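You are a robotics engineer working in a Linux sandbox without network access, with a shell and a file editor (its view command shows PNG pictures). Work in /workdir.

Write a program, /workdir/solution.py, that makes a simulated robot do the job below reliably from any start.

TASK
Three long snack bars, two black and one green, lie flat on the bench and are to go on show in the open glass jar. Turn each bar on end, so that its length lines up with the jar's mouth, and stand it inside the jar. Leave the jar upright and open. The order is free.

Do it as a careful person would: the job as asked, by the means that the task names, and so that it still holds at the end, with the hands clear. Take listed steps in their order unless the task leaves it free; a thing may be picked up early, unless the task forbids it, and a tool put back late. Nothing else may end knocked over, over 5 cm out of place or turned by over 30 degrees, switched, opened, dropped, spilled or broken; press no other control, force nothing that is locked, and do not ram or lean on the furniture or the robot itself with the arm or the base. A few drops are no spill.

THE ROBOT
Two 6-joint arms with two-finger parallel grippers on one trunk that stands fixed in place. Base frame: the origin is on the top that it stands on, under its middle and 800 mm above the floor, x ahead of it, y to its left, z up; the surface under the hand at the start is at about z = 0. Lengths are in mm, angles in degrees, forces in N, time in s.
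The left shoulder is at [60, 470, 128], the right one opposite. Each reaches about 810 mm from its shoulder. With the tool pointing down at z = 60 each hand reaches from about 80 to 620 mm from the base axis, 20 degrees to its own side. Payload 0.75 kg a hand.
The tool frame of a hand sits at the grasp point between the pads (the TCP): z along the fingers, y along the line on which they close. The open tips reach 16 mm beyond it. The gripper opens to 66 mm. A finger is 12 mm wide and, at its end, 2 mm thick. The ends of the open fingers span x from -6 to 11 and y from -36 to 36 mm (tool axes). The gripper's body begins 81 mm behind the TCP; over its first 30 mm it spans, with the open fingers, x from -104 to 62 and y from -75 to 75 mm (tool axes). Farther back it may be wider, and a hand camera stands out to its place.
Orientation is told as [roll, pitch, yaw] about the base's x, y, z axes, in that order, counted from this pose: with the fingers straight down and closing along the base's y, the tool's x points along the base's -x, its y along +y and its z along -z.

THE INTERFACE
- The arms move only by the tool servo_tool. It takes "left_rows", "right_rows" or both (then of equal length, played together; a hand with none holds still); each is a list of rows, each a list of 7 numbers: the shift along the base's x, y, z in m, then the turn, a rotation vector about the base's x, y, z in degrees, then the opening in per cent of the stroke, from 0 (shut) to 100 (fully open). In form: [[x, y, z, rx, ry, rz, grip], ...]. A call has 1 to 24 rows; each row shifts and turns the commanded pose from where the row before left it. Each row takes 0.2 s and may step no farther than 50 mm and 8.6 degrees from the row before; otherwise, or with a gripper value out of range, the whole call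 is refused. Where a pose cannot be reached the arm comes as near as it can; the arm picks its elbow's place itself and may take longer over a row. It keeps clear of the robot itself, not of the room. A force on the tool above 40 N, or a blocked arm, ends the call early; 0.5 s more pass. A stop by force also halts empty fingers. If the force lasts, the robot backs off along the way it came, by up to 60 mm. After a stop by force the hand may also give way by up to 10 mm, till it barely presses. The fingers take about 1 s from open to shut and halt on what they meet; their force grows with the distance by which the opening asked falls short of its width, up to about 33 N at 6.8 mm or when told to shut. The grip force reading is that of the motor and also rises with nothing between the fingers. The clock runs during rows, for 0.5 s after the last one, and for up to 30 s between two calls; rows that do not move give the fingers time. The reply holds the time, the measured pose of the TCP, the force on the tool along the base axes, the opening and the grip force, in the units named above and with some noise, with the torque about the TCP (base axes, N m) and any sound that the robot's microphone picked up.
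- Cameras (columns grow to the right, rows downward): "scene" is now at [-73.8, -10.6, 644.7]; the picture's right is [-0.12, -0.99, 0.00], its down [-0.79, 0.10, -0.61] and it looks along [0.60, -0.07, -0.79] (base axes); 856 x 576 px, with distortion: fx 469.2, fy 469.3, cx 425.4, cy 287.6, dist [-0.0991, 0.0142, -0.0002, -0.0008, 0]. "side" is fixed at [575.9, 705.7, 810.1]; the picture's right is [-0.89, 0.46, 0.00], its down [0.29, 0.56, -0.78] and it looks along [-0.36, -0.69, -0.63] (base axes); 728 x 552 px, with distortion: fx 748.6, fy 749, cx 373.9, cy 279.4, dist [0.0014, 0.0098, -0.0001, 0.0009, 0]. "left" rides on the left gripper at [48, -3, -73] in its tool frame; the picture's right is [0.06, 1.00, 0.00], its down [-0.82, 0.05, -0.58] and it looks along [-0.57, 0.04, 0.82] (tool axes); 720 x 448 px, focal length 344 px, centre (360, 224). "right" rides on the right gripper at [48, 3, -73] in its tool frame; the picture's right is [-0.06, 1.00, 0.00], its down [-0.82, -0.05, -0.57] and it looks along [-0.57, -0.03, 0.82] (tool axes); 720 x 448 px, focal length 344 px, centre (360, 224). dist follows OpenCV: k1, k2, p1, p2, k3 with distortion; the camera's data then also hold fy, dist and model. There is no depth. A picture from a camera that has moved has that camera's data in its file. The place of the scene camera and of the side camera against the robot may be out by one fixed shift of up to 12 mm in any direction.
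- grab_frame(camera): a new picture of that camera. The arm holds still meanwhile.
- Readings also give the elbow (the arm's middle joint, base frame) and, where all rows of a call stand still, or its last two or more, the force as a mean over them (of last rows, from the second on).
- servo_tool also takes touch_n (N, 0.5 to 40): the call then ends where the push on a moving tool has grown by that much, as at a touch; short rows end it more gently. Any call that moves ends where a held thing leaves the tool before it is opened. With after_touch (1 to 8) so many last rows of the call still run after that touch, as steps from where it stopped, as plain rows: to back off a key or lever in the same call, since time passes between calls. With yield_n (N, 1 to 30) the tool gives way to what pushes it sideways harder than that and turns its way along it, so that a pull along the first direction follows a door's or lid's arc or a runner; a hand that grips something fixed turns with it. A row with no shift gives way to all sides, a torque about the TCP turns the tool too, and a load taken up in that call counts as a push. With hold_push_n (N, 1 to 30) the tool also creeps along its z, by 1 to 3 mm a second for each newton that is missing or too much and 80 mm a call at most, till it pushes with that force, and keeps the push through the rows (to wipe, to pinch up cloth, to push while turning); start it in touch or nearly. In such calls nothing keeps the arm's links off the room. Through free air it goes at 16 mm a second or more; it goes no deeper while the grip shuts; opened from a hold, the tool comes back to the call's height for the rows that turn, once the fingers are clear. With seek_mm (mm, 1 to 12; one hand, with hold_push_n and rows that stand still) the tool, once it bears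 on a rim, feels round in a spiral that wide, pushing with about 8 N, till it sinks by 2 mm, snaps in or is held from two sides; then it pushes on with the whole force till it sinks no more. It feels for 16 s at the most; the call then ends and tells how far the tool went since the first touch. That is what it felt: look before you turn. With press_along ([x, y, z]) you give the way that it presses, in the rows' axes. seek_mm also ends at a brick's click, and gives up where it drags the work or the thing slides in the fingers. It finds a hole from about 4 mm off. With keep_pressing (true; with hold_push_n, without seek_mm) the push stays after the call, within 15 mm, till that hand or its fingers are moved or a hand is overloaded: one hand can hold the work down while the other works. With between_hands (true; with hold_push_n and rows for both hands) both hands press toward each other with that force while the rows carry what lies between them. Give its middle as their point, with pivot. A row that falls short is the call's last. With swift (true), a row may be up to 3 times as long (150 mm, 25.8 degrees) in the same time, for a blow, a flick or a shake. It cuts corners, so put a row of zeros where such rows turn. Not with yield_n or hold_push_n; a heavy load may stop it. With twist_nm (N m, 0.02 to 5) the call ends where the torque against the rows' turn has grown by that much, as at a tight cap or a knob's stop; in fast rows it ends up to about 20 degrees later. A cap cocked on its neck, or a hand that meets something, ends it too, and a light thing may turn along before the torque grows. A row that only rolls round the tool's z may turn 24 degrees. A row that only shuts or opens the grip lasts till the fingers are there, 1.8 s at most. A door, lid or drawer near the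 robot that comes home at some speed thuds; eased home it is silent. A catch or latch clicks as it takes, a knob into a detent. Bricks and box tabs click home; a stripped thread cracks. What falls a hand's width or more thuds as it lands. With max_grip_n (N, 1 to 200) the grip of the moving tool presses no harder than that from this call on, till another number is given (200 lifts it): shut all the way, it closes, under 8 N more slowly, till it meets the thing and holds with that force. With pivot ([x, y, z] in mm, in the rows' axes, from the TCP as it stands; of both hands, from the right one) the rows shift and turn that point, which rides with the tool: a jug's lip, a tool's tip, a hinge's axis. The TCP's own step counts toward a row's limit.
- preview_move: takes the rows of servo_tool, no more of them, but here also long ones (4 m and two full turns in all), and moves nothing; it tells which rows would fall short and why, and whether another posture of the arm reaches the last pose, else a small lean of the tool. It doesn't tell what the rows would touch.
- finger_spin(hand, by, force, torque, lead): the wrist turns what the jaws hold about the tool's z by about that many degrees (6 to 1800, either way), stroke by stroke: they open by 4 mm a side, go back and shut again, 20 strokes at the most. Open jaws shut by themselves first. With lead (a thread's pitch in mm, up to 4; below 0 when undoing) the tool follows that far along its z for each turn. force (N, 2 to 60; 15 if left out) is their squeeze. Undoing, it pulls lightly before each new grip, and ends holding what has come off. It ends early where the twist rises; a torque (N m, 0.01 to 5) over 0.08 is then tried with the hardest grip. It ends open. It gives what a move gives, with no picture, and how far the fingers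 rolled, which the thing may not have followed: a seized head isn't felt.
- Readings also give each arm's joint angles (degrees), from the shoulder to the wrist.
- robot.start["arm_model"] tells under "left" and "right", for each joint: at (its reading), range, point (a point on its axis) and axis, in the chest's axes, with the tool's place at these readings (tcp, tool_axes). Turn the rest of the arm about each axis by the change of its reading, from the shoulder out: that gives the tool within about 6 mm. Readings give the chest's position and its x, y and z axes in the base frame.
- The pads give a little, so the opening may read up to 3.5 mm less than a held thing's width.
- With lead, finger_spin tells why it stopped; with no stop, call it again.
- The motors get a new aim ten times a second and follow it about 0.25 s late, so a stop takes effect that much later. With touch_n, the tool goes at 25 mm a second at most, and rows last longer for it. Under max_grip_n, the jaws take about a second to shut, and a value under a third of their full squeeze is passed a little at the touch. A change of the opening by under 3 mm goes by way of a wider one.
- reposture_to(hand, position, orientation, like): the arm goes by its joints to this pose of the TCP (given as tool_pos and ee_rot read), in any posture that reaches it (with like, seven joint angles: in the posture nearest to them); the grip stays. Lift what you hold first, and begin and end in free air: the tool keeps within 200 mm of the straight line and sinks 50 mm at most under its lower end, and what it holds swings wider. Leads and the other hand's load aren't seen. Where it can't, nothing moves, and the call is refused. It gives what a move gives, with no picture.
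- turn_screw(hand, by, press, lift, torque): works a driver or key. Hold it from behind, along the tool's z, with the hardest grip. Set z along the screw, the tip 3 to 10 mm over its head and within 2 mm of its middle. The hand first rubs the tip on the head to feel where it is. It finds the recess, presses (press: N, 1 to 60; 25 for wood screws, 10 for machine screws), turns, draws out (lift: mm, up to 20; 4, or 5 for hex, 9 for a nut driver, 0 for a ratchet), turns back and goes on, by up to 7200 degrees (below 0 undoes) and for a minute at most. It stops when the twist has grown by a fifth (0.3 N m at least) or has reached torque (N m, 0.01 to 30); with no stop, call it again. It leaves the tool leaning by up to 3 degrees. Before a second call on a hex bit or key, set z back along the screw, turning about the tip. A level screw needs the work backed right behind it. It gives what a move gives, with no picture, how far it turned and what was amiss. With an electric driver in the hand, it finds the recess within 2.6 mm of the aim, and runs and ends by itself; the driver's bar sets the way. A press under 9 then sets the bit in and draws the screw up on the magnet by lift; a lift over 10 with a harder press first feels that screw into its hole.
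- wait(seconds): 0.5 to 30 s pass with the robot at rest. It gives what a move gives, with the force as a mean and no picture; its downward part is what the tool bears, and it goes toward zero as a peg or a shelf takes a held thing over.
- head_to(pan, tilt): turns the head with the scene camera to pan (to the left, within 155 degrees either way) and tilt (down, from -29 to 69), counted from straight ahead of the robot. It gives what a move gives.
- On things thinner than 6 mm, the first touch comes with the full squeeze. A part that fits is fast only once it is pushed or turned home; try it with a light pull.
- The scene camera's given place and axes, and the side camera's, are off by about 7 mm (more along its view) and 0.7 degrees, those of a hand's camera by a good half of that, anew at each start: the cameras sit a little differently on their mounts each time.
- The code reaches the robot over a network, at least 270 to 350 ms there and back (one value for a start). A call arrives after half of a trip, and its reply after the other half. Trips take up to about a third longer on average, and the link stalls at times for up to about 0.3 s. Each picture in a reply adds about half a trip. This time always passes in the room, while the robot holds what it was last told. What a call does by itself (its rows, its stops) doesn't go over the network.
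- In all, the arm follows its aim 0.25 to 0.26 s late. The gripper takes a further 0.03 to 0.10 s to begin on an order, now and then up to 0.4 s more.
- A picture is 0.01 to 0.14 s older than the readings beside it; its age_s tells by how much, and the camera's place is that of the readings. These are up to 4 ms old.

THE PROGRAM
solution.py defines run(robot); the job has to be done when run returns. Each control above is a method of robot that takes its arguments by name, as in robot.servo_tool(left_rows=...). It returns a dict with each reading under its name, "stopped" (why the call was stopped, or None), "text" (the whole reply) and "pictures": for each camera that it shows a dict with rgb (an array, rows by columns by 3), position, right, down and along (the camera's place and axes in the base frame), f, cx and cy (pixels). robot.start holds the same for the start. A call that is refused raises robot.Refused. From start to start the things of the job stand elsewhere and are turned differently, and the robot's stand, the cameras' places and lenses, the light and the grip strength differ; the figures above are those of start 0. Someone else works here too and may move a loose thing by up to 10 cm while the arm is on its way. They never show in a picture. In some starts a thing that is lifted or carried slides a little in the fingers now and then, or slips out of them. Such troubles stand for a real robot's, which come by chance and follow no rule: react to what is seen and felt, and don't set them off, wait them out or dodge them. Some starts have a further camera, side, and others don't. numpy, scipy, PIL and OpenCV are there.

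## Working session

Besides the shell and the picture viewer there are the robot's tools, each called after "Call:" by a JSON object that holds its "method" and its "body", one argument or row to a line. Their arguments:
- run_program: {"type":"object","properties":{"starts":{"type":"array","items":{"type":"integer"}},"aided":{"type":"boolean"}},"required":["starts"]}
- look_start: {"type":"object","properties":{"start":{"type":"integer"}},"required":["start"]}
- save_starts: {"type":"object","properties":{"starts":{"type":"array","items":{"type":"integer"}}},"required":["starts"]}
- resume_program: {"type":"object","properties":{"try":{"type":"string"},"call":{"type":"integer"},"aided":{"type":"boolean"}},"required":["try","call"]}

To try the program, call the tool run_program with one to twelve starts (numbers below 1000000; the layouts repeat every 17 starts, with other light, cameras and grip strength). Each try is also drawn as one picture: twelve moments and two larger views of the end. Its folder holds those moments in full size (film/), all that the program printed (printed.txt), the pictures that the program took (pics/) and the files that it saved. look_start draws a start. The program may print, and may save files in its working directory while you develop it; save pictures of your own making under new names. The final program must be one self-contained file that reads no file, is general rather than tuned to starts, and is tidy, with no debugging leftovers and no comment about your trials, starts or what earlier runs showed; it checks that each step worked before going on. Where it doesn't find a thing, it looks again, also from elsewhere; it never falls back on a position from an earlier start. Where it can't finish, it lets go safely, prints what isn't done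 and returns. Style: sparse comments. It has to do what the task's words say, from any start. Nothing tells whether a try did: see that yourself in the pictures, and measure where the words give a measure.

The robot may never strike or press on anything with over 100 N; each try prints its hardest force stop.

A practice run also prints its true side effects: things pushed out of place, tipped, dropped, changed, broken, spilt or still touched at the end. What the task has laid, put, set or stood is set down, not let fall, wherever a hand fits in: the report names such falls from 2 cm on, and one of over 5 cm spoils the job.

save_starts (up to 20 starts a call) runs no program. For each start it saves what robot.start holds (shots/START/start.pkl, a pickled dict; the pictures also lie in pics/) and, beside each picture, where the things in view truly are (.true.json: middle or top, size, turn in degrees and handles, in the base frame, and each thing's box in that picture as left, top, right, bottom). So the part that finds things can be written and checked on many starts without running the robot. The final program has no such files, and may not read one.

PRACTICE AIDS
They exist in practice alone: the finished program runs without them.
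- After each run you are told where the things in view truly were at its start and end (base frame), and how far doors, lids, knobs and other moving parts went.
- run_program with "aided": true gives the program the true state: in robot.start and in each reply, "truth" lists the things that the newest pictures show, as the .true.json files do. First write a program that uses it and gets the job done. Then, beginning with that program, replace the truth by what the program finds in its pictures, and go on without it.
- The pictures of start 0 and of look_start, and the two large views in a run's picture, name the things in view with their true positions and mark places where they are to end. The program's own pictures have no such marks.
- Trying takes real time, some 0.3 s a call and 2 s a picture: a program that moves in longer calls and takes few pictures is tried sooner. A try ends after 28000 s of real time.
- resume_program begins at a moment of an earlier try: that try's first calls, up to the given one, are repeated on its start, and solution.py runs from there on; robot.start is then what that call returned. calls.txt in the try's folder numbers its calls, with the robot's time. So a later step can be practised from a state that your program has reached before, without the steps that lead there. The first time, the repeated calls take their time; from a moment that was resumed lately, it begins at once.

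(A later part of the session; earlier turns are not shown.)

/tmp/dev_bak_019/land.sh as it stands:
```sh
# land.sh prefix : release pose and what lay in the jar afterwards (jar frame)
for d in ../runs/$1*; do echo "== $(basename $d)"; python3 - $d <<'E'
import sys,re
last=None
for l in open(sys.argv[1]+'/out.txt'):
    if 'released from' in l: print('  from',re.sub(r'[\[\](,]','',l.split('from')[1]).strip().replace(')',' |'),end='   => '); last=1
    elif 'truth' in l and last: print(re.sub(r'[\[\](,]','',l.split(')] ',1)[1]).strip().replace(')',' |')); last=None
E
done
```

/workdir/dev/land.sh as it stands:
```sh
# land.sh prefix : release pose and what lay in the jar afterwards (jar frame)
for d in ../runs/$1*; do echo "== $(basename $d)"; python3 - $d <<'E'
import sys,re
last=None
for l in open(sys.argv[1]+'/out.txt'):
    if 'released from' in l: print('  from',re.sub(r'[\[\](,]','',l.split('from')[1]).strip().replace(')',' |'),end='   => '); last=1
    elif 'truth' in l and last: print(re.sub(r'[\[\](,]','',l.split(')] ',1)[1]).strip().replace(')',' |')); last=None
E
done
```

Call:
{"method": "run_program", "body": {
  "starts": [2,10],
  "aided": true
}}

```text
start 2: the program ran to its end; ended at 640 s after 195 calls; force stops 0; side effects: none; picture: runs/023_start2/film.png
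truly, at the start (base frame, mm): sesame bar middle [254.0, -228.0, 10.0], turned -78.0 degrees; glass storage jar middle [422.0, -32.0, 82.0], turned -68.0 degrees; pea stick pack middle [162.0, 171.0, 10.0], turned 128.0 degrees; sesame bar middle [353.0, -355.0, 10.0], turned -11.0 degrees; purple tub lid middle [370.0, 374.0, 64.0], turned -90.0 degrees; green tub lid middle [230.0, 374.0, 64.0], turned -90.0 degrees; ink pad middle [606.0, 375.0, 438.0], turned -90.0 degrees; spray bottle trigger middle [403.0, 750.0, 225.0], turned to -0.0 degrees (shut 0.0, open 20.0); sweet scoop middle [300.0, 509.0, 21.0], turned 2.0 degrees; tub with the purple lid middle [370.0, 374.0, 33.0], turned -90.0 degrees; tub with the green lid middle [230.0, 374.0, 33.0], turned -90.0 degrees; tongs middle [326.0, 590.0, 15.0], turned 0.0 degrees; spray bottle middle [440.0, 750.0, 135.0], turned 0.0 degrees; tub with the white lid middle [606.0, 220.0, 463.0], turned -90.0 degrees; white tub lid middle [606.0, 220.0, 494.0], turned -90.0 degrees; steel mixing bowl middle [580.0, 404.0, 40.0], turned -90.0 degrees
truly, at the end (base frame, mm): sesame bar middle [453.0, -26.0, 68.0], turned 103.0 degrees; glass storage jar middle [421.0, -37.0, 82.0], turned -69.0 degrees; pea stick pack middle [433.0, -30.0, 68.0], turned -77.0 degrees; sesame bar middle [410.0, -28.0, 67.0], turned -74.0 degrees; purple tub lid middle [370.0, 374.0, 64.0], turned -90.0 degrees; green tub lid middle [230.0, 374.0, 64.0], turned -90.0 degrees; ink pad middle [606.0, 375.0, 438.0], turned -90.0 degrees; shop scale middle [370.0, -630.0, 210.0], turned -90.0 degrees; sweet scoop middle [300.0, 509.0, 21.0], turned 2.0 degrees; tub with the purple lid middle [370.0, 374.0, 33.0], turned -90.0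 degrees; tub with the green lid middle [230.0, 374.0, 33.0], turned -90.0 degrees; tongs middle [326.0, 590.0, 15.0], turned 0.0 degrees; shop scale tare button middle [226.0, -690.0, 64.0], slid to -0.0 (shut 0.0, open 2.0); spray bottle middle [440.0, 750.0, 135.0], turned 0.0 degrees; tub with the white lid middle [606.0, 220.0, 463.0], turned -90.0 degrees; steel mixing bowl middle [580.0, 404.0, 40.0], turned -90.0 degrees
truly, parts that move: spray bottle trigger turns from 0 (shut) to 20 (open) degrees: -0 at the start, -0 to -0 on the way, -0 at the end; shop scale tare button slides from 0 (shut) to 2 (open) mm: -0 at the start, -0 to -0 on the way, -0 at the end; top drawer slides from 0 (shut) to 695 (open) mm: 0 at the start, 0 to 0 on the way, 0 at the end
the black bar is not where it was
the jar is not where it was

start 10: the program ran to its end; ended at 878 s after 232 calls; force stops 0; side effects: none; picture: runs/023_start10/film.png
truly, at the start (base frame, mm): sesame bar middle [80.0, 109.0, 10.0], turned 112.0 degrees; glass storage jar middle [148.0, 265.0, 82.0], turned -168.0 degrees; pea stick pack middle [241.0, 458.0, 10.0], turned -37.0 degrees; sesame bar middle [412.0, 42.0, 10.0], turned -8.0 degrees; power key of the label printer middle [280.0, -482.0, 89.0], slid to -0.0 (shut 0.0, open 2.0); green sweets key of the label printer middle [280.0, -520.0, 89.0], slid to -0.0 (shut 0.0, open 2.0); lid of the label printer middle [374.0, -520.0, 92.0], turned to -0.0 degrees (shut 0.0, open 105.0); purple sweets key of the label printer middle [280.0, -558.0, 89.0], slid to -0.0 (shut 0.0, open 2.0); label roll middle [372.0, -520.0, 61.0], turned -90.0 degrees; label printer middle [323.0, -520.0, 44.0], turned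 -90.0 degrees; shop scale tare button middle [226.0, -290.0, 64.0], slid to -0.0 (shut 0.0, open 2.0); shop scale middle [370.0, -230.0, 210.0], turned -90.0 degrees; lid middle [550.0, 320.0, 13.0], turned -90.0 degrees; label printer cord middle [609.0, -571.0, 24.0]
truly, at the end (base frame, mm): sesame bar middle [80.0, 109.0, 10.0], turned 112.0 degrees; glass storage jar middle [147.0, 268.0, 82.0], turned -169.0 degrees; pea stick pack middle [148.0, 263.0, 66.0], turned -20.0 degrees; sesame bar middle [142.0, 243.0, 66.0], turned 160.0 degrees; power key of the label printer middle [280.0, -482.0, 89.0], slid to -0.0 (shut 0.0, open 2.0); green sweets key of the label printer middle [280.0, -520.0, 89.0], slid to -0.0 (shut 0.0, open 2.0); lid of the label printer middle [374.0, -520.0, 92.0], turned to -0.0 degrees (shut 0.0, open 105.0); purple sweets key of the label printer middle [280.0, -558.0, 89.0], slid to -0.0 (shut 0.0, open 2.0); label roll middle [372.0, -520.0, 61.0], turned -90.0 degrees; label printer middle [323.0, -520.0, 44.0], turned -90.0 degrees; shop scale tare button middle [226.0, -290.0, 64.0], slid to -0.0 (shut 0.0, open 2.0); tub with the white lid middle [606.0, 620.0, 463.0], turned -90.0 degrees; shop scale middle [370.0, -230.0, 210.0], turned -90.0 degrees; white tub lid middle [606.0, 620.0, 494.0], turned -90.0 degrees; purple tub lid middle [319.0, 730.0, 64.0], turned -90.0 degrees; green tub lid middle [179.0, 730.0, 64.0], turned -90.0 degrees
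truly, parts that move: power key of the label printer slides from 0 (shut) to 2 (open) mm: -0 at the start, -0 to -0 on the way, -0 at the end; green sweets key of the label printer slides from 0 (shut) to 2 (open) mm: -0 at the start, -0 to -0 on the way, -0 at the end; lid of the label printer turns from 0 (shut) to 105 (open) degrees: -0 at the start, -0 to -0 on the way, -0 at the end; purple sweets key of the label printer slides from 0 (shut) to 2 (open) mm: -0 at the start, -0 to -0 on the way, -0 at the end; shop scale tare button slides from 0 (shut) to 2 (open) mm: -0 at the start, -0 to -0 on the way, -0 at the end
the black bar is not where it was
no way was found to take a bar
no way was found to take a bar
no way was found to take a bar
Not done: these bars are not in the jar: black
```

```bash
cd /workdir/dev && for s in 2 10; do grep -E "TAKE|LAY|PRINT|find_bars|contents|STAND|fit_bar|Err" ../runs/023_start$s/out.txt | cut -c1-135 | tail -n +8 | head -44; echo; done; sh land.sh 023
```

```text
[16]   fit_bar [7.  7.3 8.8] [5.5 1.1 0.1] 0.93 
[18]   fit_bar [ 1.9 -1.6 -1.3] [ 0.1 -3.3 -0.3] 0.93 
[21] STAND right 10.0
[43]   contents {'black': 0.082, 'green': 0.0}
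[46]   find_bars [(0.98, 'b', [350.0, -354.0]), (0.93, 'g', [161.0, 170.0]), (0.62, 'b', [-116.0, 334.0]), (0.58, 'b', [508.0, -27.0])]
[46] TAKE left green [161. 170.] -142 0 -5 66.0
[50]   fit_bar [ 0.4 -6.3 -2.1] [-1.7 -5.3  2.1] 0.55 
[55] LAY [130. 160.  10.] -60
[64]   find_bars [(0.99, 'b', [350.0, -354.0]), (0.94, 'g', [129.0, 155.0]), (0.62, 'b', [-116.0, 334.0]), (0.58, 'b', [508.0, -27.0])]
[64] TAKE right green [129. 155.] 117
[68]   fit_bar [ -0.6   9.6 -15.2] [1.2 3.9 1. ] 1.28 
[71]   fit_bar [ 0.5 -3.8  2.8] [ 0.1 -3.  -1.2] 1.06 
[75] STAND right 10.0
[82] PRINT the jar is not where it was
[85]   find_bars [(0.98, 'b', [350.0, -354.0]), (0.62, 'b', [-116.0, 334.0]), (0.58, 'b', [508.0, -27.0])]
[85] STAND right 10.0
[109]   contents {'black': 0.066, 'green': 0.115}
[112]   find_bars [(0.99, 'b', [350.0, -354.0]), (0.61, 'b', [-116.0, 336.0])]
[114]   find_bars [(0.99, 'b', [353.0, -345.0])]
[116]   find_bars [(0.97, 'b', [345.0, -360.0]), (0.55, 'b', [-119.0, 334.0]), (0.46, 'g', [482.0, -44.0])]
[119]   find_bars []
[124]   find_bars []
[128]   find_bars []
[133]   find_bars [(0.7, 'b', [343.0, -366.0]), (0.46, 'b', [79.0, 30.0])]
[134] TAKE right black [ 343. -366.] 74 22 -25 66.0
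[138]   fit_bar [  8.6 -21.    5.9] [-4.5  2.1  2.4] 0.91 
[144] LAY [ 370. -200.   10.] 150
[161]   find_bars [(1.0, 'b', [360.0, -190.0]), (0.62, 'b', [-116.0, 334.0])]
[161] TAKE right black [ 360. -190.] -27
[165]   fit_bar [5.9 9.6 8.5] [ 1.   2.2 -0.9] 1.06 
[167]   fit_bar [ 2.8 -1.3 -0.5] [-0.4 -4.5 -1. ] 1.06 
[170] STAND right 10.0
[192]   contents {'black': 0.139, 'green': 0.09}
[195]   find_bars [(0.62, 'b', [-116.0, 334.0]), (0.51, 'b', [461.0, -30.0])]

[19] LAY [370.  80.  10.] 90
[29]   find_bars [(0.96, 'b', [372.0, 76.0]), (0.88, 'b', [78.0, 109.0]), (0.87, 'g', [240.0, 457.0]), (0.55, 'b', [-116.0, 339.0]), (0
[29] TAKE left black [372.  76.] -88
[33]   fit_bar [-2.1  0.1  1.1] [1.7 2.5 0.1] 1.05 
[36]   fit_bar [2.7 0.7 0.5] [-0.4 -3.  -0.2] 1.06 
[40] STAND left 250.0
[58]   contents {'black': 0.18, 'green': 0.0}
[60]   find_bars [(0.88, 'b', [78.0, 109.0]), (0.87, 'g', [240.0, 457.0]), (0.56, 'b', [-116.0, 334.0]), (0.55, 'b', [-116.0, -125.0]),
[60] TAKE left green [240. 457.] 53 0 -5 66.0
[64]   fit_bar [ 1.6 -1.5 -2. ] [ 1.  -1.1 -3.9] 0.72 
[69] LAY [410. 400.  10.] 60
[77]   find_bars [(0.92, 'g', [408.0, 400.0]), (0.88, 'b', [78.0, 109.0]), (0.56, 'b', [-116.0, 332.0]), (0.55, 'b', [-116.0, -126.0]),
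[77] TAKE left green [408. 400.] 63
[81]   fit_bar [ 1.3 -1.6 -0.5] [ 4.9  2.3 -1.3] 0.9 
[83]   fit_bar [0.2 1.2 1.5] [-0.  -1.8  0.9] 0.82 
[86] STAND left 250.0
[86] LAY [410. 400.  10.] 60
[95]   find_bars [(0.92, 'g', [409.0, 396.0]), (0.88, 'b', [78.0, 109.0]), (0.56, 'b', [-116.0, 332.0]), (0.55, 'b', [-116.0, -125.0]),
[95] TAKE left green [409. 396.] 60
[99]   fit_bar [ 0.8 -1.1 -0.6] [ 4.7  2.9 -1.2] 0.9 
[101]   fit_bar [ 0.7 -0.   1.3] [ 0.2 -2.2  0.6] 0.86 
[104] STAND left 250.0
[121]   contents {'black': 0.044, 'green': 0.171}
[123]   find_bars [(0.88, 'b', [78.0, 109.0]), (0.56, 'b', [-116.0, 332.0]), (0.53, 'b', [159.0, 262.0])]
[125]   find_bars [(0.87, 'b', [78.0, 108.0]), (0.56, 'b', [-116.0, -154.0]), (0.53, 'b', [-116.0, -270.0]), (0.5, 'b', [153.0, 271.0])
[127]   find_bars [(0.88, 'b', [78.0, 108.0]), (0.56, 'b', [-117.0, 334.0]), (0.55, 'b', [-116.0, 132.0]), (0.55, 'b', [95.0, 696.0])]
[130]   find_bars []
[134]   find_bars []
[139]   find_bars []
[143]   find_bars []
[148]   find_bars [(0.6, 'b', [78.0, 77.0])]
[149] PRINT no way was found to take a bar
[151]   find_bars [(0.88, 'b', [78.0, 108.0]), (0.56, 'b', [-116.0, 334.0]), (0.49, 'b', [152.0, 269.0]), (0.46, 'b', [-114.0, -24.0])]
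[153]   find_bars [(0.87, 'b', [78.0, 108.0]), (0.56, 'b', [-116.0, -154.0]), (0.52, 'b', [-116.0, -340.0]), (0.5, 'b', [152.0, 271.0])
[155]   find_bars [(0.88, 'b', [78.0, 108.0]), (0.56, 'b', [-117.0, 332.0]), (0.56, 'b', [-117.0, 134.0]), (0.54, 'b', [97.0, 696.0])]
[158]   find_bars []
[162]   find_bars []
[167]   find_bars []
[171]   find_bars []
[175]   find_bars [(0.53, 'b', [83.0, 78.0])]
[176] PRINT no way was found to take a bar
[178]   find_bars [(0.88, 'b', [78.0, 109.0]), (0.57, 'b', [-116.0, 332.0]), (0.53, 'b', [159.0, 262.0]), (0.45, 'b', [-114.0, -24.0])]
[180]   find_bars [(0.88, 'b', [78.0, 108.0]), (0.56, 'b', [-116.0, -154.0]), (0.5, 'b', [152.0, 270.0]), (0.5, 'b', [-116.0, -342.0])]
[182]   find_bars [(0.88, 'b', [78.0, 108.0]), (0.57, 'b', [-117.0, 332.0]), (0.56, 'b', [-116.0, 134.0]), (0.55, 'b', [98.0, 698.0])]

== 023_start10
  from 13 5 123 2 80 |   => 25 5 66 0 77 |
  from -5 2 127 5 81 | 25 5 66 0 77 |   => 4 3 66 0 76 | 25 4 66 0 77 |
== 023_start2
  from 20 0 121 6 83 |   => 31 6 68 3 90 |
  from 31 6 68 3 90 | 9 -1 122 3 88 |   => 33 5 68 3 88 | 13 5 68 3 88 |
  from 33 5 68 3 88 | 13 5 68 3 88 | -19 -1 129 2 81 |   => 33 5 68 3 88 | 13 5 68 3 88 | -9 11 67 6 85 |
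```

```bash
cd /workdir/dev; ls; cat build.sh; wc -l p*.py; cat p0_head.py p1_vis.py
```

```text
a_probe.py
build.sh
calls.py
ds.py
e1.py
e2.py
e3.py
e4.py
e5.py
e6.py
e_depth.py
e_edge.py
e_probe.py
e_res2.py
e_search.py
fake.py
kin.py
land.sh
last.sh
lg.sh
lib0.py
logs.py
main.py
main_old.py
maps.pkl
maps2.pkl
mont.py
p0_head.py
p1_vis.py
p2_scene.py
p3_plan.py
p4_job.py
spy.py
t.py
t2.log
t2.py
t3.log
t_bar.py
t_end.py
t_end2.py
t_end3.py
t_hold.py
t_lean.py
t_lean2.py
t_pitch.py
tl.py
v_all.py
v_bar.py
v_edge.py
v_in.py
z1.py
cd /workdir/dev; cat p0_head.py p1_vis.py p2_scene.py p3_plan.py p4_job.py > main.py
if [ "$1" = final ]; then cp main.py ../solution.py; else cat main.py spy.py $2 > ../solution.py; fi
   81 p0_head.py
  227 p1_vis.py
  139 p2_scene.py
  231 p3_plan.py
  461 p4_job.py
 1139 total
"""Stands three snack bars on end in a glass jar.

Each bar is pinched at one end with the hand leaning far back, which leaves it hanging upright once
the hand leans over the jar. A bar that can't be taken so is first laid down somewhere better.
Lengths are in mm, angles in degrees, places in the base frame unless said otherwise.
"""
import itertools
from collections import Counter, namedtuple

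import cv2
import numpy as np
from scipy import ndimage, optimize
from scipy.sparse import csgraph
from scipy.spatial.transform import Rotation

WANTED = Counter(black=2, green=1)
OUTLINE = {'black': 0.85, 'green': 0.6}  # how well a bar's outline fits where all of it shows
BAR_HALF, BAR_WIDTH, BAR_MID = 62.5, 34.0, 10.0
JAR_OUT, JAR_IN, JAR_TOP, JAR_FLOOR = 50.0, 46.5, 164.0, 4.0
TIP = np.array([3.5, 0, 16.0])  # the hand's frame sits here in the tool frame, between the fingertips
STROKE = 66.0
SIGN = {'left': -1.0, 'right': 1.0}
EX, EY, UP = np.eye(3)

Bar = namedtuple('Bar', 'colour centre axes')


class Trouble(Exception):
    """A step did not go as planned."""


def norm(v):
    return np.linalg.norm(v, axis=-1)


def unit(v):
    return v / np.maximum(norm(v), 1e-9)[..., None]


def turn(axis, deg):
    """Rotation matrices about axis 0, 1 or 2."""
    a = np.radians(deg)
    i, j = (axis + 1) % 3, (axis + 2) % 3
    m = np.zeros(np.shape(a) + (3, 3))
    m[..., axis, axis] = 1
    m[..., i, i] = m[..., j, j] = np.cos(a)
    m[..., j, i], m[..., i, j] = np.sin(a), -np.sin(a)
    return m


def heading(az):
    return turn(2, az)[..., 0]


def azimuth(v):
    return np.degrees(np.arctan2(v[..., 1], v[..., 0]))


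def wrap(deg, period=360):
    return (deg + period / 2) % period - period / 2


def flat(p):
    return p * (1, 1, 0)


def rotvec(m):
    return Rotation.from_matrix(m).as_rotvec(degrees=True)


def place(points, origin, axes):
    """Points of a body frame in the base frame, for one pose or many."""
    return origin[..., None, :] + points @ np.swapaxes(axes, -1, -2)


def segment_distance(points, a, b):
    d = b - a
    t = np.clip(((points - a) * d).sum(-1) / (d * d).sum(-1), 0, 1)
    return norm(points - a - t[..., None] * d)


# ---------------------------------------------------------------- pictures

class View:
    """A picture, as log brightness and colour, with its camera."""

    def __init__(self, picture, pos=None, axes=None):
        self.rgb = np.log(cv2.GaussianBlur(picture['rgb'].astype(np.float32), (0, 0), 0.7) + 8)
        self.dark = -self.rgb.mean(2)
        self.tint = {'black': self.dark, 'green': self.rgb[..., 1] - self.rgb[..., 2]}
        self.pos = np.array(picture['position'], float) if pos is None else pos
        self.axes = np.array([picture[k] for k in ('right', 'down', 'along')]) if axes is None else axes
        self.focal = np.array([picture['f'], picture.get('fy', picture['f'])])
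        self.centre = np.array([picture['cx'], picture['cy']]) - 0.5
        self.dist = picture.get('dist')

    def project(self, points):
        c = (points - self.pos) @ self.axes.T
        n = c[..., :2] / np.maximum(c[..., 2:], 1)
        if self.dist is not None:
            k1, k2, _, _, k3 = self.dist
            r2 = np.minimum((n * n).sum(-1, keepdims=True), 2.5)
            n = n * (1 + r2 * (k1 + r2 * (k2 + r2 * k3)))
        return n * self.focal + self.centre

    def cover(self, points, grow=0):
        """Mask of the convex hull of points."""
        mask = np.zeros(self.dark.shape, np.uint8)
        hull = cv2.convexHull(np.clip(self.project(points), -5000, 5000).round().astype(np.int32))
        cv2.fillConvexPoly(mask, hull, 1)
        cv2.polylines(mask, [hull], True, 1, 1 + 2 * grow)
        return mask > 0

    def step(self, image, points, outward, reach=(1.2, 3.0)):
        """How much higher the image is inside an outline than outside; NaN where hidden."""
        at = self.project(points)
        d = unit(self.project(points + outward) - at)
        return sum(sample(image, at - r * d) - sample(image, at + r * d) for r in reach) / len(reach)


def sample(image, uv):
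    grid = uv.astype(np.float32).reshape(-1, uv.shape[-2], 2)
    out = cv2.remap(image, grid, None, cv2.INTER_LINEAR, borderValue=(np.nan,) * 4)
    return out.reshape(uv.shape[:-1] + image.shape[2:])


def rate(step, full):
    """Mean of the steps along an outline, each counted as 1 at the most."""
    return np.nan_to_num(np.clip(step / full, -1, 1)).mean(-1)


def best_fit(score, start, span, tries=3000):
    """The parameters within start +- span that score highest, and their score."""
    start, span = np.asarray(start, float), np.asarray(span, float)
    x = np.random.default_rng(0).uniform(-1, 1, (tries, len(start)))
    x[:tries // 2] *= 0.5
    first = np.concatenate([score(start + part * span) for part in np.array_split(x, tries // 1000)])
    found = optimize.differential_evolution(
        lambda p: -score(start + p.T * span), [(-1, 1)] * len(start), strategy='randtobest1bin',
        init=x[np.argsort(-first)[:80]], maxiter=50, tol=1e-4, recombination=0.9,
        seed=0, polish=False, vectorized=True, updating='deferred')
    return start + found.x * span, -found.fun


def disc(radius):
    return cv2.getStructuringElement(cv2.MORPH_ELLIPSE, (2 * int(radius) + 1,) * 2)


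def mirrored(points):
    return np.concatenate([points, points * (1, -1, 1)])


def camera_mount(side):
    """Nominal place and axes of a hand's camera in the hand's frame."""
    s = SIGN[side]
    along = unit(np.array([-0.574, -0.0345 * s, 0.818]))
    down = unit(np.cross(along, [-0.06 * s, 0.998, 0]))
    return np.array([48, 3 * s, -73.4]) - TIP, np.array([np.cross(down, along), down, along])


def fit_mount(picture, side, opening):
    """Where the camera really sits on the hand, from the outline of the fingertips."""
    corners = np.array([[13.5, 0, -25], [5.2, 0, 0], [-5, 0, 0], [-11, 1.8, -16]]) + opening / 2 * EY
    normals = [(1, 0, 0.3), (0, -1, 0.3), (-1, -1, 0)]
    points = mirrored(np.concatenate([np.linspace(a, b, 12)[1:-1] for a, b in zip(corners, corners[1:])]))
    outward = mirrored(np.repeat(normals, 10, 0))
    view = View(picture, *camera_mount(side))
    shift, score = best_fit(lambda x: rate(view.step(view.dark, points - x[:, None], outward), 1.2),
                            np.zeros(3), [11, 10, 13], 6000)
    return view.pos + shift, score


def fit_scene_camera(view):
    """The shift and yaw that make the arms' base plates fall on their outline in the picture."""
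    corners = np.array([[-25, 412, 0], [18, 368, 0], [103, 368, 0], [162, 428, 5], [162, 490, 5]], float)
    points = mirrored(np.concatenate([np.linspace(a, b, 10)[1:-1] for a, b in zip(corners, corners[1:])]))
    outward = mirrored(np.repeat(np.cross(np.diff(corners, axis=0), UP), 8, 0)) / 50

    def score(x):
        seen = place(points - view.pos - x[:, None, :3], view.pos, turn(2, -x[:, 3]))
        return rate(view.step(view.dark, seen, outward), 1.2)
    return best_fit(score, np.zeros(4), [35, 35, 30, 2], 8000)


# ---------------------------------------------------------------- bars

def bar_looks(r, g, b):
    """How much a log colour, less that of the background, is like each kind of bar."""
    return {'black': np.clip(-(r + g + b) / 1.5 - 0.4, 0, 1) * (r - b < 0.25) * (g - b < 0.25),
            'green': np.clip((g - b) / 0.2 - 0.3, 0, 1) * (r - g < 0.02) * (r - g > -0.1 - 0.3 * (g - b))}


def bar_sides(along):
    """Points on a lying bar's long edges and their outward directions, in its own frame."""
    half = np.interp(np.abs(along), [34, 44], [15.5, BAR_WIDTH / 2])
    return mirrored(np.stack([along, half, 0 * along], 1)), mirrored(np.tile(EY, (len(along), 1)))


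def bar_ends(ends, inner):
    points = np.concatenate([np.linspace([61.3 * end, inner, 0], [61.3 * end, 16, 0], 5) for end in ends])
    return mirrored(points), mirrored(np.sign(points) * EX)


def belly_sides():
    """Like bar_sides, for a bar that has come to rest on its narrow side."""
    along = np.linspace(-40, 40, 17)
    points = np.stack([along, np.interp(np.abs(along), [30, 44], [10.4, 4]), 0 * along], 1)
    return mirrored(points), mirrored(np.tile(EY, (len(along), 1)))


# Outlines, as parts with their weights.
FROM_ABOVE = [(0.7, bar_sides(np.linspace(-59, 59, 16))), (0.3, bar_ends([-1, 1], 3))]
FROM_BEHIND = [(0.45, bar_sides(np.linspace(-40, 25, 10))), (0.45, bar_sides(np.linspace(-61.5, -44, 10))),
               (0.1, bar_ends([-1], 10))]
ON_EDGE = [(1.0, belly_sides())]


def fit_bar(view, bar, span, parts, tries):
    """A bar's pose and how well it fits; span is for the shifts along and turns about its own x, y and z."""
    end_on = parts is FROM_BEHIND
    pivot = -BAR_HALF * EX * end_on

    def pose(x):
        axes = bar.axes @ turn(2, x[..., 5]) @ turn(1, x[..., 4]) @ turn(0, x[..., 3])
        return bar.centre + (pivot + x[..., :3]) @ bar.axes.T - axes @ pivot, axes

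    def score(x):
        centre, axes = pose(x)

        def step(points, outward):
            return view.step(view.tint[bar.colour], place(points, centre, axes), place(outward, 0 * centre, axes))
        total = sum(weight * rate(step(*part), 0.6 if end_on else 0.8) for weight, part in parts)
        if end_on:
            # Beyond the end, the long edges must have stopped.
            points, outward = bar_sides(np.linspace(-64, -70, 4))
            total -= 0.3 * rate(np.max([np.abs(step(points + k * outward, outward)) for k in (0, 1.5, 3)], 0), 0.6)
        return total
    x, quality = best_fit(score, np.zeros(6), span, tries)
    return Bar(bar.colour, *pose(x)), quality / OUTLINE[bar.colour]


# ---------------------------------------------------------------- jar

def ring(n):
    return heading(np.arange(n) * 360 / n)


def jar_points(jar):
    return np.concatenate([jar + JAR_OUT * ring(24) + z * UP for z in (0, JAR_TOP)])


def glass(step, full=0.03):
    """Like rate, for the faint edges of glass: strong edges belong to other things."""
    return rate(np.where(np.abs(step) < 0.25, step, 0), full)


def jar_silhouette(view, base):
    """How well the jar's silhouette fits at each of these places."""
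    away = flat(base - view.pos)
    axes = turn(2, azimuth(away))
    edge = 90 + np.degrees(np.arcsin(np.clip(JAR_OUT / norm(away).mean(), 0, 0.3)))
    far, near = heading(np.linspace(-edge, edge, 14)), heading(np.linspace(edge, 360 - edge, 14))
    sides = mirrored(np.tile(heading(edge), (12, 1)))
    heights = np.r_[[JAR_TOP] * 14, [0] * 14, np.tile(np.linspace(8, JAR_TOP - 8, 12), 2)]
    outward = np.concatenate([far, near, sides])
    points = place(JAR_OUT * outward + heights[:, None] * UP, base, axes)
    return glass(view.step(view.dark, points, place(outward, 0 * base, axes), (1.2, 2.2)), 0.05)


def find_jar(view):
    """The place on the bench where the jar's silhouette fits best, and how well."""
    ys = np.arange(-480, 481, 3.0)
    rows = [np.stack([x + 0 * ys, ys, 0 * ys], 1) for x in np.arange(60, 600, 3.0)]
    scores = np.concatenate([jar_silhouette(view, row) for row in rows])
    return best_fit(lambda x: jar_silhouette(view, x), np.concatenate(rows)[scores.argmax()], [6, 6, 0], 1000)


def fit_rim(view, mouth, axes, span, tries=8000):
    """The middle of the jar's mouth in a picture from above it, and how well the rim fits."""
    outward = ring(60) @ axes.T

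    def score(x, reach, full):
        outer = view.step(view.dark, x[:, None] + (JAR_OUT - 0.3) * outward, outward, reach)
        inner = view.step(view.dark, x[:, None] + JAR_IN * outward, outward, reach[:1])
        return 0.7 * glass(outer, full) + 0.3 * glass(inner, full)
    mouth, quality = best_fit(lambda x: score(x, (1.2, 2.5), 0.03), mouth, span, tries)
    return best_fit(lambda x: score(x, (1.0,), 0.05), mouth, [4, 4, 7], 2000)[0], quality


def fit_lean(view, mouth):
    """How far the jar seems to lean, which is the arm's own error, and how well its floor fits."""
    def lean(x):
        return turn(0, x[..., 0]) @ turn(1, x[..., 1])

    def score(x):
        points = place(JAR_IN * ring(60) - (JAR_TOP - JAR_FLOOR) * UP, mouth, lean(x))
        return glass(-view.step(view.dark, points, ring(60)), 0.05)
    x, quality = best_fit(score, [0, 0], [8, 8])
    return lean(x), quality


def contents(view, mouth, axes):
    """The share of the jar's mouth that shows each colour, from above it."""
    inner = view.cover(place(0.9 * JAR_IN * ring(24), mouth, axes))
    r, g, b = (view.rgb[inner] - np.median(view.rgb[inner], 0)).T
    return {colour: (look > 0.5).mean() for colour, look in bar_looks(r, g, b).items()}
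```

```bash
cd /workdir/dev; cat p2_scene.py p3_plan.py
```

```text
# ---------------------------------------------------------------- the bench from above

CELL, CORNER = 2.0, np.array([-120.0, -760.0, 0])
GRID = CORNER + CELL * np.stack([*np.indices((420, 760)), np.zeros((420, 760))], -1)


def grown(mask, mm):
    return ndimage.distance_transform_edt(~mask) * CELL <= mm if mask.any() else mask


def opened(mask, mm):
    return grown(~grown(~mask, mm), mm)


def cell_of(points):
    cell = np.clip(((points - CORNER) / CELL)[..., :2].round().astype(int), 0, np.array(GRID.shape[:2]) - 1)
    return cell[..., 0], cell[..., 1]


def from_above(view, image, z=0):
    return sample(image.astype(np.float32), view.project(GRID + z * UP))


def even_cells(view, glassy=False):
    """Cells without an edge; in glassy parts of the picture only strong edges count."""
    slope = np.hypot(*np.gradient(cv2.GaussianBlur(view.rgb, (0, 0), 1.2), axis=(0, 1))).max(2)
    return from_above(view, slope - 0.05 * glassy) < 0.022


def open_bench(even):
    """The largest smooth stretch in front of the robot."""
    labels = ndimage.label(~grown(~even, 16))[0]
    middle = labels[(np.abs(GRID[..., 0] - 300) < 220) & (np.abs(GRID[..., 1]) < 330) & (labels > 0)]
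    if not middle.size:
        raise Trouble('the bench is not in view')
    return labels == np.bincount(middle).argmax()


def off_bench_colour(view, bench, z=0):
    """Log colour of each cell, less that of the bench around it."""
    def blur(a):
        small = cv2.resize(a.astype(np.float32), None, fx=0.25, fy=0.25, interpolation=cv2.INTER_AREA)
        return cv2.resize(cv2.GaussianBlur(small, (0, 0), 12), bench.shape[::-1])
    top = from_above(view, view.rgb, z)
    weight = np.repeat(bench[..., None], 3, -1) & np.isfinite(top)
    local = (blur(np.where(weight, top, 0)) + 1e-3 * np.nanmean(top[bench], 0)) / (blur(weight) + 1e-3)
    return np.nan_to_num(top - local)


def own_parts():
    """The arms' bases and the foot of the head's post, as convex footprints with heights."""
    parts = [(52 * ring(16), 12), (42 * ring(16), 45)]
    for y in (-470, 470):
        box = [[-135, y - 52, 0], [0, y - 52, 0], [0, y + 52, 0], [-135, y + 52, 0]]
        parts += [((60, y, 0) + 111 * heading(np.arange(22.5, 360, 45)), 8),
                  ((60, y, 0) + 66 * ring(16), 100), (np.array(box, float), 80)]
    return parts


def own_mask(view, grow):
    return np.any([view.cover(np.concatenate([foot, foot + z * UP]), grow) for foot, z in own_parts()], 0)


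def bar_points(bar):
    corners = np.array(list(itertools.product((-1, 1), repeat=3))) * (BAR_HALF, BAR_WIDTH / 2, BAR_MID)
    return place(corners, bar.centre, bar.axes)


def bar_distance(points, bar):
    beyond = np.abs((points - bar.centre) @ bar.axes) - (BAR_HALF, BAR_WIDTH / 2, BAR_MID)
    return norm(np.maximum(beyond, 0)) + np.minimum(beyond.max(-1), 0)


def bar_kernels():
    x, y = CELL * (np.indices((85, 85)) - 42)
    for az in range(0, 180, 6):
        u = heading(az)
        along, across = np.abs(x * u[0] + y * u[1]), np.abs(y * u[0] - x * u[1])
        inside = (along < 60) & (across < 15)
        sides = (along < 60) & (across > 21) & (across < 29)
        ends = (along > 67) & (along < 77) & (across < 17)
        yield az, (inside / inside.sum() - 0.6 * sides / sides.sum() - 0.4 * ends / ends.sum()).astype(np.float32)


def find_bars(view, hidden):
    """All that looks like a bar lying on the bench, as (rating, bar), the best first."""
    bench = open_bench(even_cells(view))
    looks = bar_looks(*off_bench_colour(view, bench, BAR_MID).transpose(2, 0, 1))
    own = ~(from_above(view, own_mask(view, 2) | hidden, BAR_MID) < 0.5)
    near_bench = grown(bench, 30)
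    found = []
    for colour, look in looks.items():
        look = np.where(own, 0, look).astype(np.float32)
        angles, match = zip(*[(az, cv2.filter2D(look, -1, kernel)) for az, kernel in bar_kernels()])
        which, match = np.argmax(match, 0), np.max(match, 0)
        match[(GRID[..., 0] > 640) | ~grown(bench, 110)] = 0
        for _ in range(6):
            cell = np.unravel_index(match.argmax(), match.shape)
            if match[cell] < 0.4:
                break
            guess = Bar(colour, GRID[cell] + BAR_MID * UP, turn(2, angles[which[cell]]))
            bar, outline = fit_bar(view, guess, [6, 6, 0, 0, 0, 6], FROM_ABOVE, 1000)
            gap = bar_distance(GRID + BAR_MID * UP, bar)
            around = near_bench[(gap > 8) & (gap < 20)].mean()
            found.append(((match[cell] + outline + around) / 3, bar))
            match[gap < 14] = 0
    return sorted(found, key=lambda f: -f[0])


def height_map(view, jar, bars, filled):
    """How high the other things may stand on each cell, given what they hide from the camera."""
    glassy = view.cover(jar_points(jar), 3)
    known = np.any([own_mask(view, 5), glassy & filled] + [view.cover(bar_points(b), 6) for b in bars], 0)
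    even = even_cells(view, glassy)
    bench = open_bench(even)
    cleared = from_above(view, known) > 0.5
    bare = ndimage.binary_dilation(bench | cleared & grown(bench, 60), np.ones((3, 3)), 12, even | cleared)
    taken = opened(~grown(bare, 2), 5)

    def hides(mask, z):
        shadow = flat(view.pos) + (GRID - flat(view.pos)) * view.pos[2] / (view.pos[2] - z)
        return sample(mask.astype(np.float32), ((shadow - CORNER) / CELL)[..., 1::-1])

    # A tub's white wall hardly shows against the bench, but the coloured lid above it does.
    lids = hides(opened((np.ptp(off_bench_colour(view, bench), axis=2) > 0.3) & ~cleared, 25), 65) > 0.5
    heights = 75.0 * (lids & grown(taken, 20))
    limit = np.where(grown(lids, 60), 75, 120)
    limit[(GRID[..., 0] > 510) | (np.abs(GRID[..., 1]) > 640)] = 450
    standing = np.ones(heights.shape, bool)
    for z in np.r_[0:125:5, 125:450:25]:
        standing &= ~(hides(taken, z) < 0.5) & (z < limit)
        heights[standing] = np.maximum(heights[standing], z + (5 if z < 125 else 25))
    heights[GRID[..., 0] < -70] = 0
    for foot, z in own_parts():
        cells = cv2.fillConvexPoly(np.zeros(heights.shape, np.uint8), ((foot - CORNER) / CELL)[:, 1::-1].astype(np.int32), 1)
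        heights = np.maximum(heights, z * cells)
    return heights


# ---------------------------------------------------------------- arms and free space

DOWN = np.diag([-1.0, 1.0, -1.0])
FLANGE = np.array([[0, 0, 1.0], [0, 1, 0], [-1, 0, 0]])
WRIST_TO_TIP = TIP + 200 * UP
LOW = np.array([-125, -70, 27, -167, 16, -167.0])
HIGH = np.array([125, 65, 170, 167, 119, 167.0])
HOME = np.array([0, -18, 86, 0, 112, 0.0])

Poses = namedtuple('Poses', 'pos axes')


def shoulder(side):
    return np.array([60, -470 * SIGN[side], 128.0])


def forward(side, q):
    """The hand's place and axes, the elbow and the wrist for these joint angles."""
    s = SIGN[side]
    upper = turn(2, s * q[..., 0]) @ turn(1, q[..., 1])
    fore = upper @ turn(1, q[..., 2] - 90)
    elbow = shoulder(side) + upper @ (60, 0, 300)
    wrist = elbow + 300 * fore[..., 0]
    axes = fore @ turn(0, s * q[..., 3]) @ turn(1, q[..., 4]) @ turn(0, s * q[..., 5]) @ FLANGE
    return wrist + axes @ WRIST_TO_TIP, axes, elbow, wrist


def inverse(side, pos, axes):
    """Joint angles with the wrist bent down; out of reach they lie outside LOW and HIGH."""
    s, upper, kink = SIGN[side], np.hypot(60, 300), np.arctan2(60, 300)
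    wrist = pos - axes @ WRIST_TO_TIP - shoulder(side)
    bend = np.arccos(np.clip((norm(wrist) ** 2 - upper ** 2 - 300 ** 2) / (600 * upper), -1, 1))
    lift = (np.arctan2(norm(flat(wrist)), wrist[..., 2]) - kink
            - np.arctan2(300 * np.sin(bend), upper + 300 * np.cos(bend)))
    fore = turn(2, azimuth(wrist)) @ turn(1, np.degrees(lift + bend + kink) - 90)
    m = np.swapaxes(fore, -1, -2) @ axes @ FLANGE.T
    return np.degrees(np.stack([
        s * np.radians(azimuth(wrist)), lift, bend + kink, s * np.arctan2(m[..., 1, 0], -m[..., 2, 0]),
        np.arccos(np.clip(m[..., 0, 0], -1, 1)), s * np.arctan2(m[..., 0, 1], m[..., 0, 2])], -1))


def slack(q):
    return np.minimum(q - LOW, HIGH - q).min(-1)


def hand_axes(tilt, roll=0, lean=0):
    """Fingers down, then tilted to point ahead along x, closing along y."""
    return turn(0, lean) @ turn(1, -tilt) @ DOWN @ turn(2, roll)


def placed(poses, origin, axes):
    return Poses(place(poses.pos, origin, axes), axes[..., None, :, :] @ poses.axes)


def hand_spheres(opening, load):
    """Rows of x, y, z and radius in the hand's frame; load is the pose there of a held bar."""
    rows = []
    for depth in (3, 12, 24, 40, 58, 78):
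        r = min(1.5 + 0.24 * depth, 17)
        rows += [(a * (5 + 0.33 * depth - r), b * (opening / 2 + r), -depth, r) for a in (-1, 1) for b in (-1, 1)]
    rows += [(x, y, -112, 22) for x in (-14, 10) for y in (-56, -19, 19, 56)]
    rows += [(42, -8, -102, 18), (42, 8, -102, 18), (-82, 0, -122, 27), (-50, 0, -130, 27), (-55, 0, -160, 27)]
    rows += [(0, 0, z, 40) for z in (-150, -185, -216)]
    if load is not None:
        rows += [(*(load.pos + load.axes @ (x, y, 0)), 10) for x in np.linspace(-53, 53, 6) for y in (-8, 8)]
    return np.array(rows)


def arm_spheres(side, q, hand):
    pos, axes, elbow, wrist = forward(side, q)
    t = np.linspace(0, 1, 8)[:, None]
    links = [a[..., None, :] + t * (b - a)[..., None, :] for a, b in ((wrist, elbow), (elbow, shoulder(side)))]
    centres = np.concatenate([place(hand[:, :3], pos, axes), links[0][..., 1:, :], links[1][..., :5, :]], -2)
    return centres, np.r_[hand[:, 3], [38] * 12], elbow, wrist


class Room:
    """What the arms have to keep clear of."""
    LEVELS = np.array([10, 25, 50, 75, 100, 125, 170, 450])

    def __init__(self, heights, jar=None, bars=()):
        self.jar, self.bars = jar, list(bars)
        below = np.r_[0, self.LEVELS[:-1]]
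        layers = [cv2.distanceTransform((heights <= z).astype(np.uint8), cv2.DIST_L2, 5) for z in below]
        self.gaps = CELL * np.minimum(np.stack(layers, -1), 500)

    def distance(self, points, without=()):
        x, z = points[..., 0], points[..., 2]
        found = [np.hypot(self.gaps[cell_of(points)], np.maximum(z[..., None] - self.LEVELS, 0)).min(-1),
                 np.hypot(np.maximum(525 - x, 0), np.maximum(270 - z, 0)),  # shelf and scale display
                 segment_distance(points, np.zeros(3), np.array([-110, 0, 620])) - 30]  # the head's post
        if self.jar is not None and not any(self.jar is thing for thing in without):
            found.append(np.hypot(np.maximum(norm(flat(points - self.jar)) - JAR_OUT, 0), np.maximum(z - JAR_TOP, 0)))
        found += [bar_distance(points, bar) for bar in self.bars if not any(bar is thing for thing in without)]
        return np.min(found, 0)

    def clearance(self, side, q, opening=STROKE, load=None, without=(), bench=False):
        """The least gap round an arm, with the other one at home."""
        hand = hand_spheres(opening, load)
        centres, radii, elbow, wrist = arm_spheres(side, q, hand)
        other = forward('left' if side == 'right' else 'right', HOME)
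        gaps = np.minimum(self.distance(centres, without), segment_distance(centres, other[0], other[3]) - 115)
        gaps = np.minimum(gaps, segment_distance(centres, other[2], other[3]) - 60)
        if bench:
            gaps = np.minimum(gaps, centres[..., 2])
        outer = np.flatnonzero(hand[:, 2] > -140)
        elbow, wrist = elbow[..., None, :], wrist[..., None, :]
        own = np.minimum(segment_distance(centres[..., outer, :], shoulder(side), elbow) - 45,
                         segment_distance(centres[..., outer, :], elbow, (wrist * 3 + elbow) / 4) - 15)
        foot = segment_distance(centres[..., outer, :], flat(shoulder(side)), shoulder(side) - 40 * UP) - 108
        return np.minimum((gaps - radii).min(-1), 3 * (np.minimum(own, foot) - radii[outer]).min(-1))

    def margin(self, side, poses, need, **options):
        """For runs of poses: how much room is to spare, in mm of gap or degrees of joint travel."""
        q = inverse(side, *poses)
        margin = np.array(slack(q).min(-1))
        margin[np.abs(np.diff(q, axis=-2)).max((-1, -2), initial=0) > 90] = -1
        ok = margin > 0
        if ok.any():
            margin[ok] = np.minimum(margin[ok], (self.clearance(side, q[ok], **options) - need).min(-1))
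        return margin

    def route(self, side, start, goal, **options):
        """Joint waypoints of a short free way."""
        def gaps(q):
            return self.clearance(side, q, bench=True, **options)
        ends = gaps(np.array([start, goal]))
        weights = np.array([1, 1, 1, 0.4, 0.6, 0.25])

        def free(q):
            off = [norm((q - end) * weights) for end in (start, goal)]
            need = np.minimum(wish, np.minimum(ends[0] - 1 + 0.5 * off[0], ends[1] - 1 + 0.5 * off[1]))
            return gaps(q) >= need
        rng = np.random.default_rng(0)
        for wish, spread in ((50, 12), (35, 22), (20, 35)):
            nodes = start + rng.random((300, 1)) * (goal - start) + rng.normal(0, spread, (300, 6))
            nodes = np.clip(nodes, LOW, HIGH)
            nodes = np.concatenate([[start, goal], nodes[free(nodes)][:80]])
            cost = norm((nodes[:, None] - nodes) * weights) + 6
            for _ in range(250):
                before = csgraph.dijkstra(cost, indices=1, return_predecessors=True)[1]
                if before[0] < 0:
                    break
                way = [0]
                while way[-1] != 1:
                    way.append(before[way[-1]])
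                blocked = [(a, b) for a, b in zip(way, way[1:])
                           if not free(np.linspace(nodes[a], nodes[b], int(cost[a, b] / 1.5))).all()]
                if not blocked:
                    return nodes[way]
                for a, b in blocked:
                    cost[a, b] = cost[b, a] = 0
        raise Trouble(f'no free way for the {side} arm')


# ---------------------------------------------------------------- grasps, in the frame of the bar or jar

class Grasp:
    """The hand's poses on its way to a lying bar: high, looking, above and gripping."""

    def __init__(self, along, tilt, lean=0, opening=STROKE, end_on=False):
        axes = hand_axes(tilt, 0, lean)
        height = 8 if end_on else 1 + 5 * np.sin(np.radians(abs(tilt))) + opening / 2 * np.sin(np.radians(abs(lean)))
        grip = np.array([along, 0, height - BAR_MID])
        above = grip + (22 if end_on else 38) * turn(0, lean) @ UP
        if end_on:
            look = np.array([-BAR_HALF - 28, 0, 45])
        else:
            look = -axes @ (camera_mount('left')[0] * (1, 0, 1) + 185 * turn(1, -27) @ UP)
        self.poses = Poses(np.array([look + 80 * UP, look, above, grip]), np.array([axes] * 4))
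        self.load = Poses(-grip @ axes, axes.T)
        self.lift = Poses(grip + np.outer([0, 50, 110], UP), np.array([axes] * 3))
        self.along, self.tilt, self.opening, self.end_on = along, tilt, opening, end_on
        self.cost = abs(along) / 12 + abs(tilt + 5) / 8 + abs(lean) / 2 + (STROKE - opening) / 4

    def level(self):
        """The same hold without a lean, as the bar sits once it is lifted."""
        return Grasp(self.along, self.tilt, 0, 56, self.end_on)

    def margin(self, room, side, centre, axes, bar):
        pos = self.poses.pos
        steps = np.array([pos[0], (pos[0] + pos[1]) / 2, pos[1], (pos[1] + pos[2]) / 2, pos[2], pos[3]])
        down = placed(Poses(steps, np.array([self.poses.axes[0]] * 6)), centre, axes)
        return np.minimum(
            room.margin(side, down, np.array([16, 16, 14, 6, 4, 3]), opening=self.opening, without=[bar]),
            room.margin(side, placed(self.lift, centre, axes), np.array([-99, -99, 8]), opening=BAR_WIDTH,
                        load=self.load, without=[bar]))


PINCH = Grasp(13 - BAR_HALF, 54, end_on=True)
LIFTS = [Grasp(along, tilt, lean, opening) for along, tilt, lean, opening in itertools.product(
    (0, -22, 22, -42, 42), (-5, -25, 15, 32, -40), (0, -15, 15), (STROKE, 52)) if not lean or abs(along) < 30]

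# Per bar: the fingertips' offset along the stack, their height over the mouth and the hand's tilt.
SLOTS = [[(6, 135, 36), (18, 50, 33), (26, 5, 29), (34, -40, 28)],
         [(-10, 135, 36), (-8, 70, 35), (8, 10, 30), (17, -27, 29)],
         [(-22, 135, 36), (-22, 60, 35), (-12, 15, 30), (-3, -17, 27)]]
STEEP = (0, 6, 12, 18)
AZIMUTHS = np.arange(0, 360, 10.0)


def way_in(count, extra):
    """The hand's poses from looking at the jar to letting go; extra tilt helps at long reach."""
    rows = np.array(SLOTS[count], float)
    rows[:, 2] += extra * np.array([1, 0.4, 0, 0])
    rows[:, 0] -= 110 * np.radians(rows[:, 2] - np.array(SLOTS[count])[:, 2])
    look = (-235 * np.tan(np.radians(14 + extra)), 150, 34 + extra)
    rows = np.vstack([look, rows])
    return Poses(rows[:, :1] * EX + rows[:, 1:2] * UP, hand_axes(rows[:, 2], 180))


def way_in_margin(room, side, az, count, extra):
    poses = placed(way_in(count, extra), room.jar + JAR_TOP * UP, turn(2, az))
    return room.margin(side, poses, 20, opening=BAR_WIDTH, without=[room.jar])


def overview():
    """The hand's pose for a look at the bench round the origin."""
    axes = hand_axes(-15)
    return Poses(-(camera_mount('left')[0] * (1, 0, 1) + 340 * turn(1, -22) @ UP)[None] @ axes.T, axes[None])


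def staging_spots():
    x, y, az = np.meshgrid(np.arange(130, 471, 40.0), np.arange(-400, 401, 40.0), np.arange(0, 360, 15.0))
    return np.stack([x, y, BAR_MID + 0 * x], -1).reshape(-1, 3), turn(2, az.ravel())


def flipped(bar):
    return bar.axes @ turn(2, np.array([0, 180]))
```

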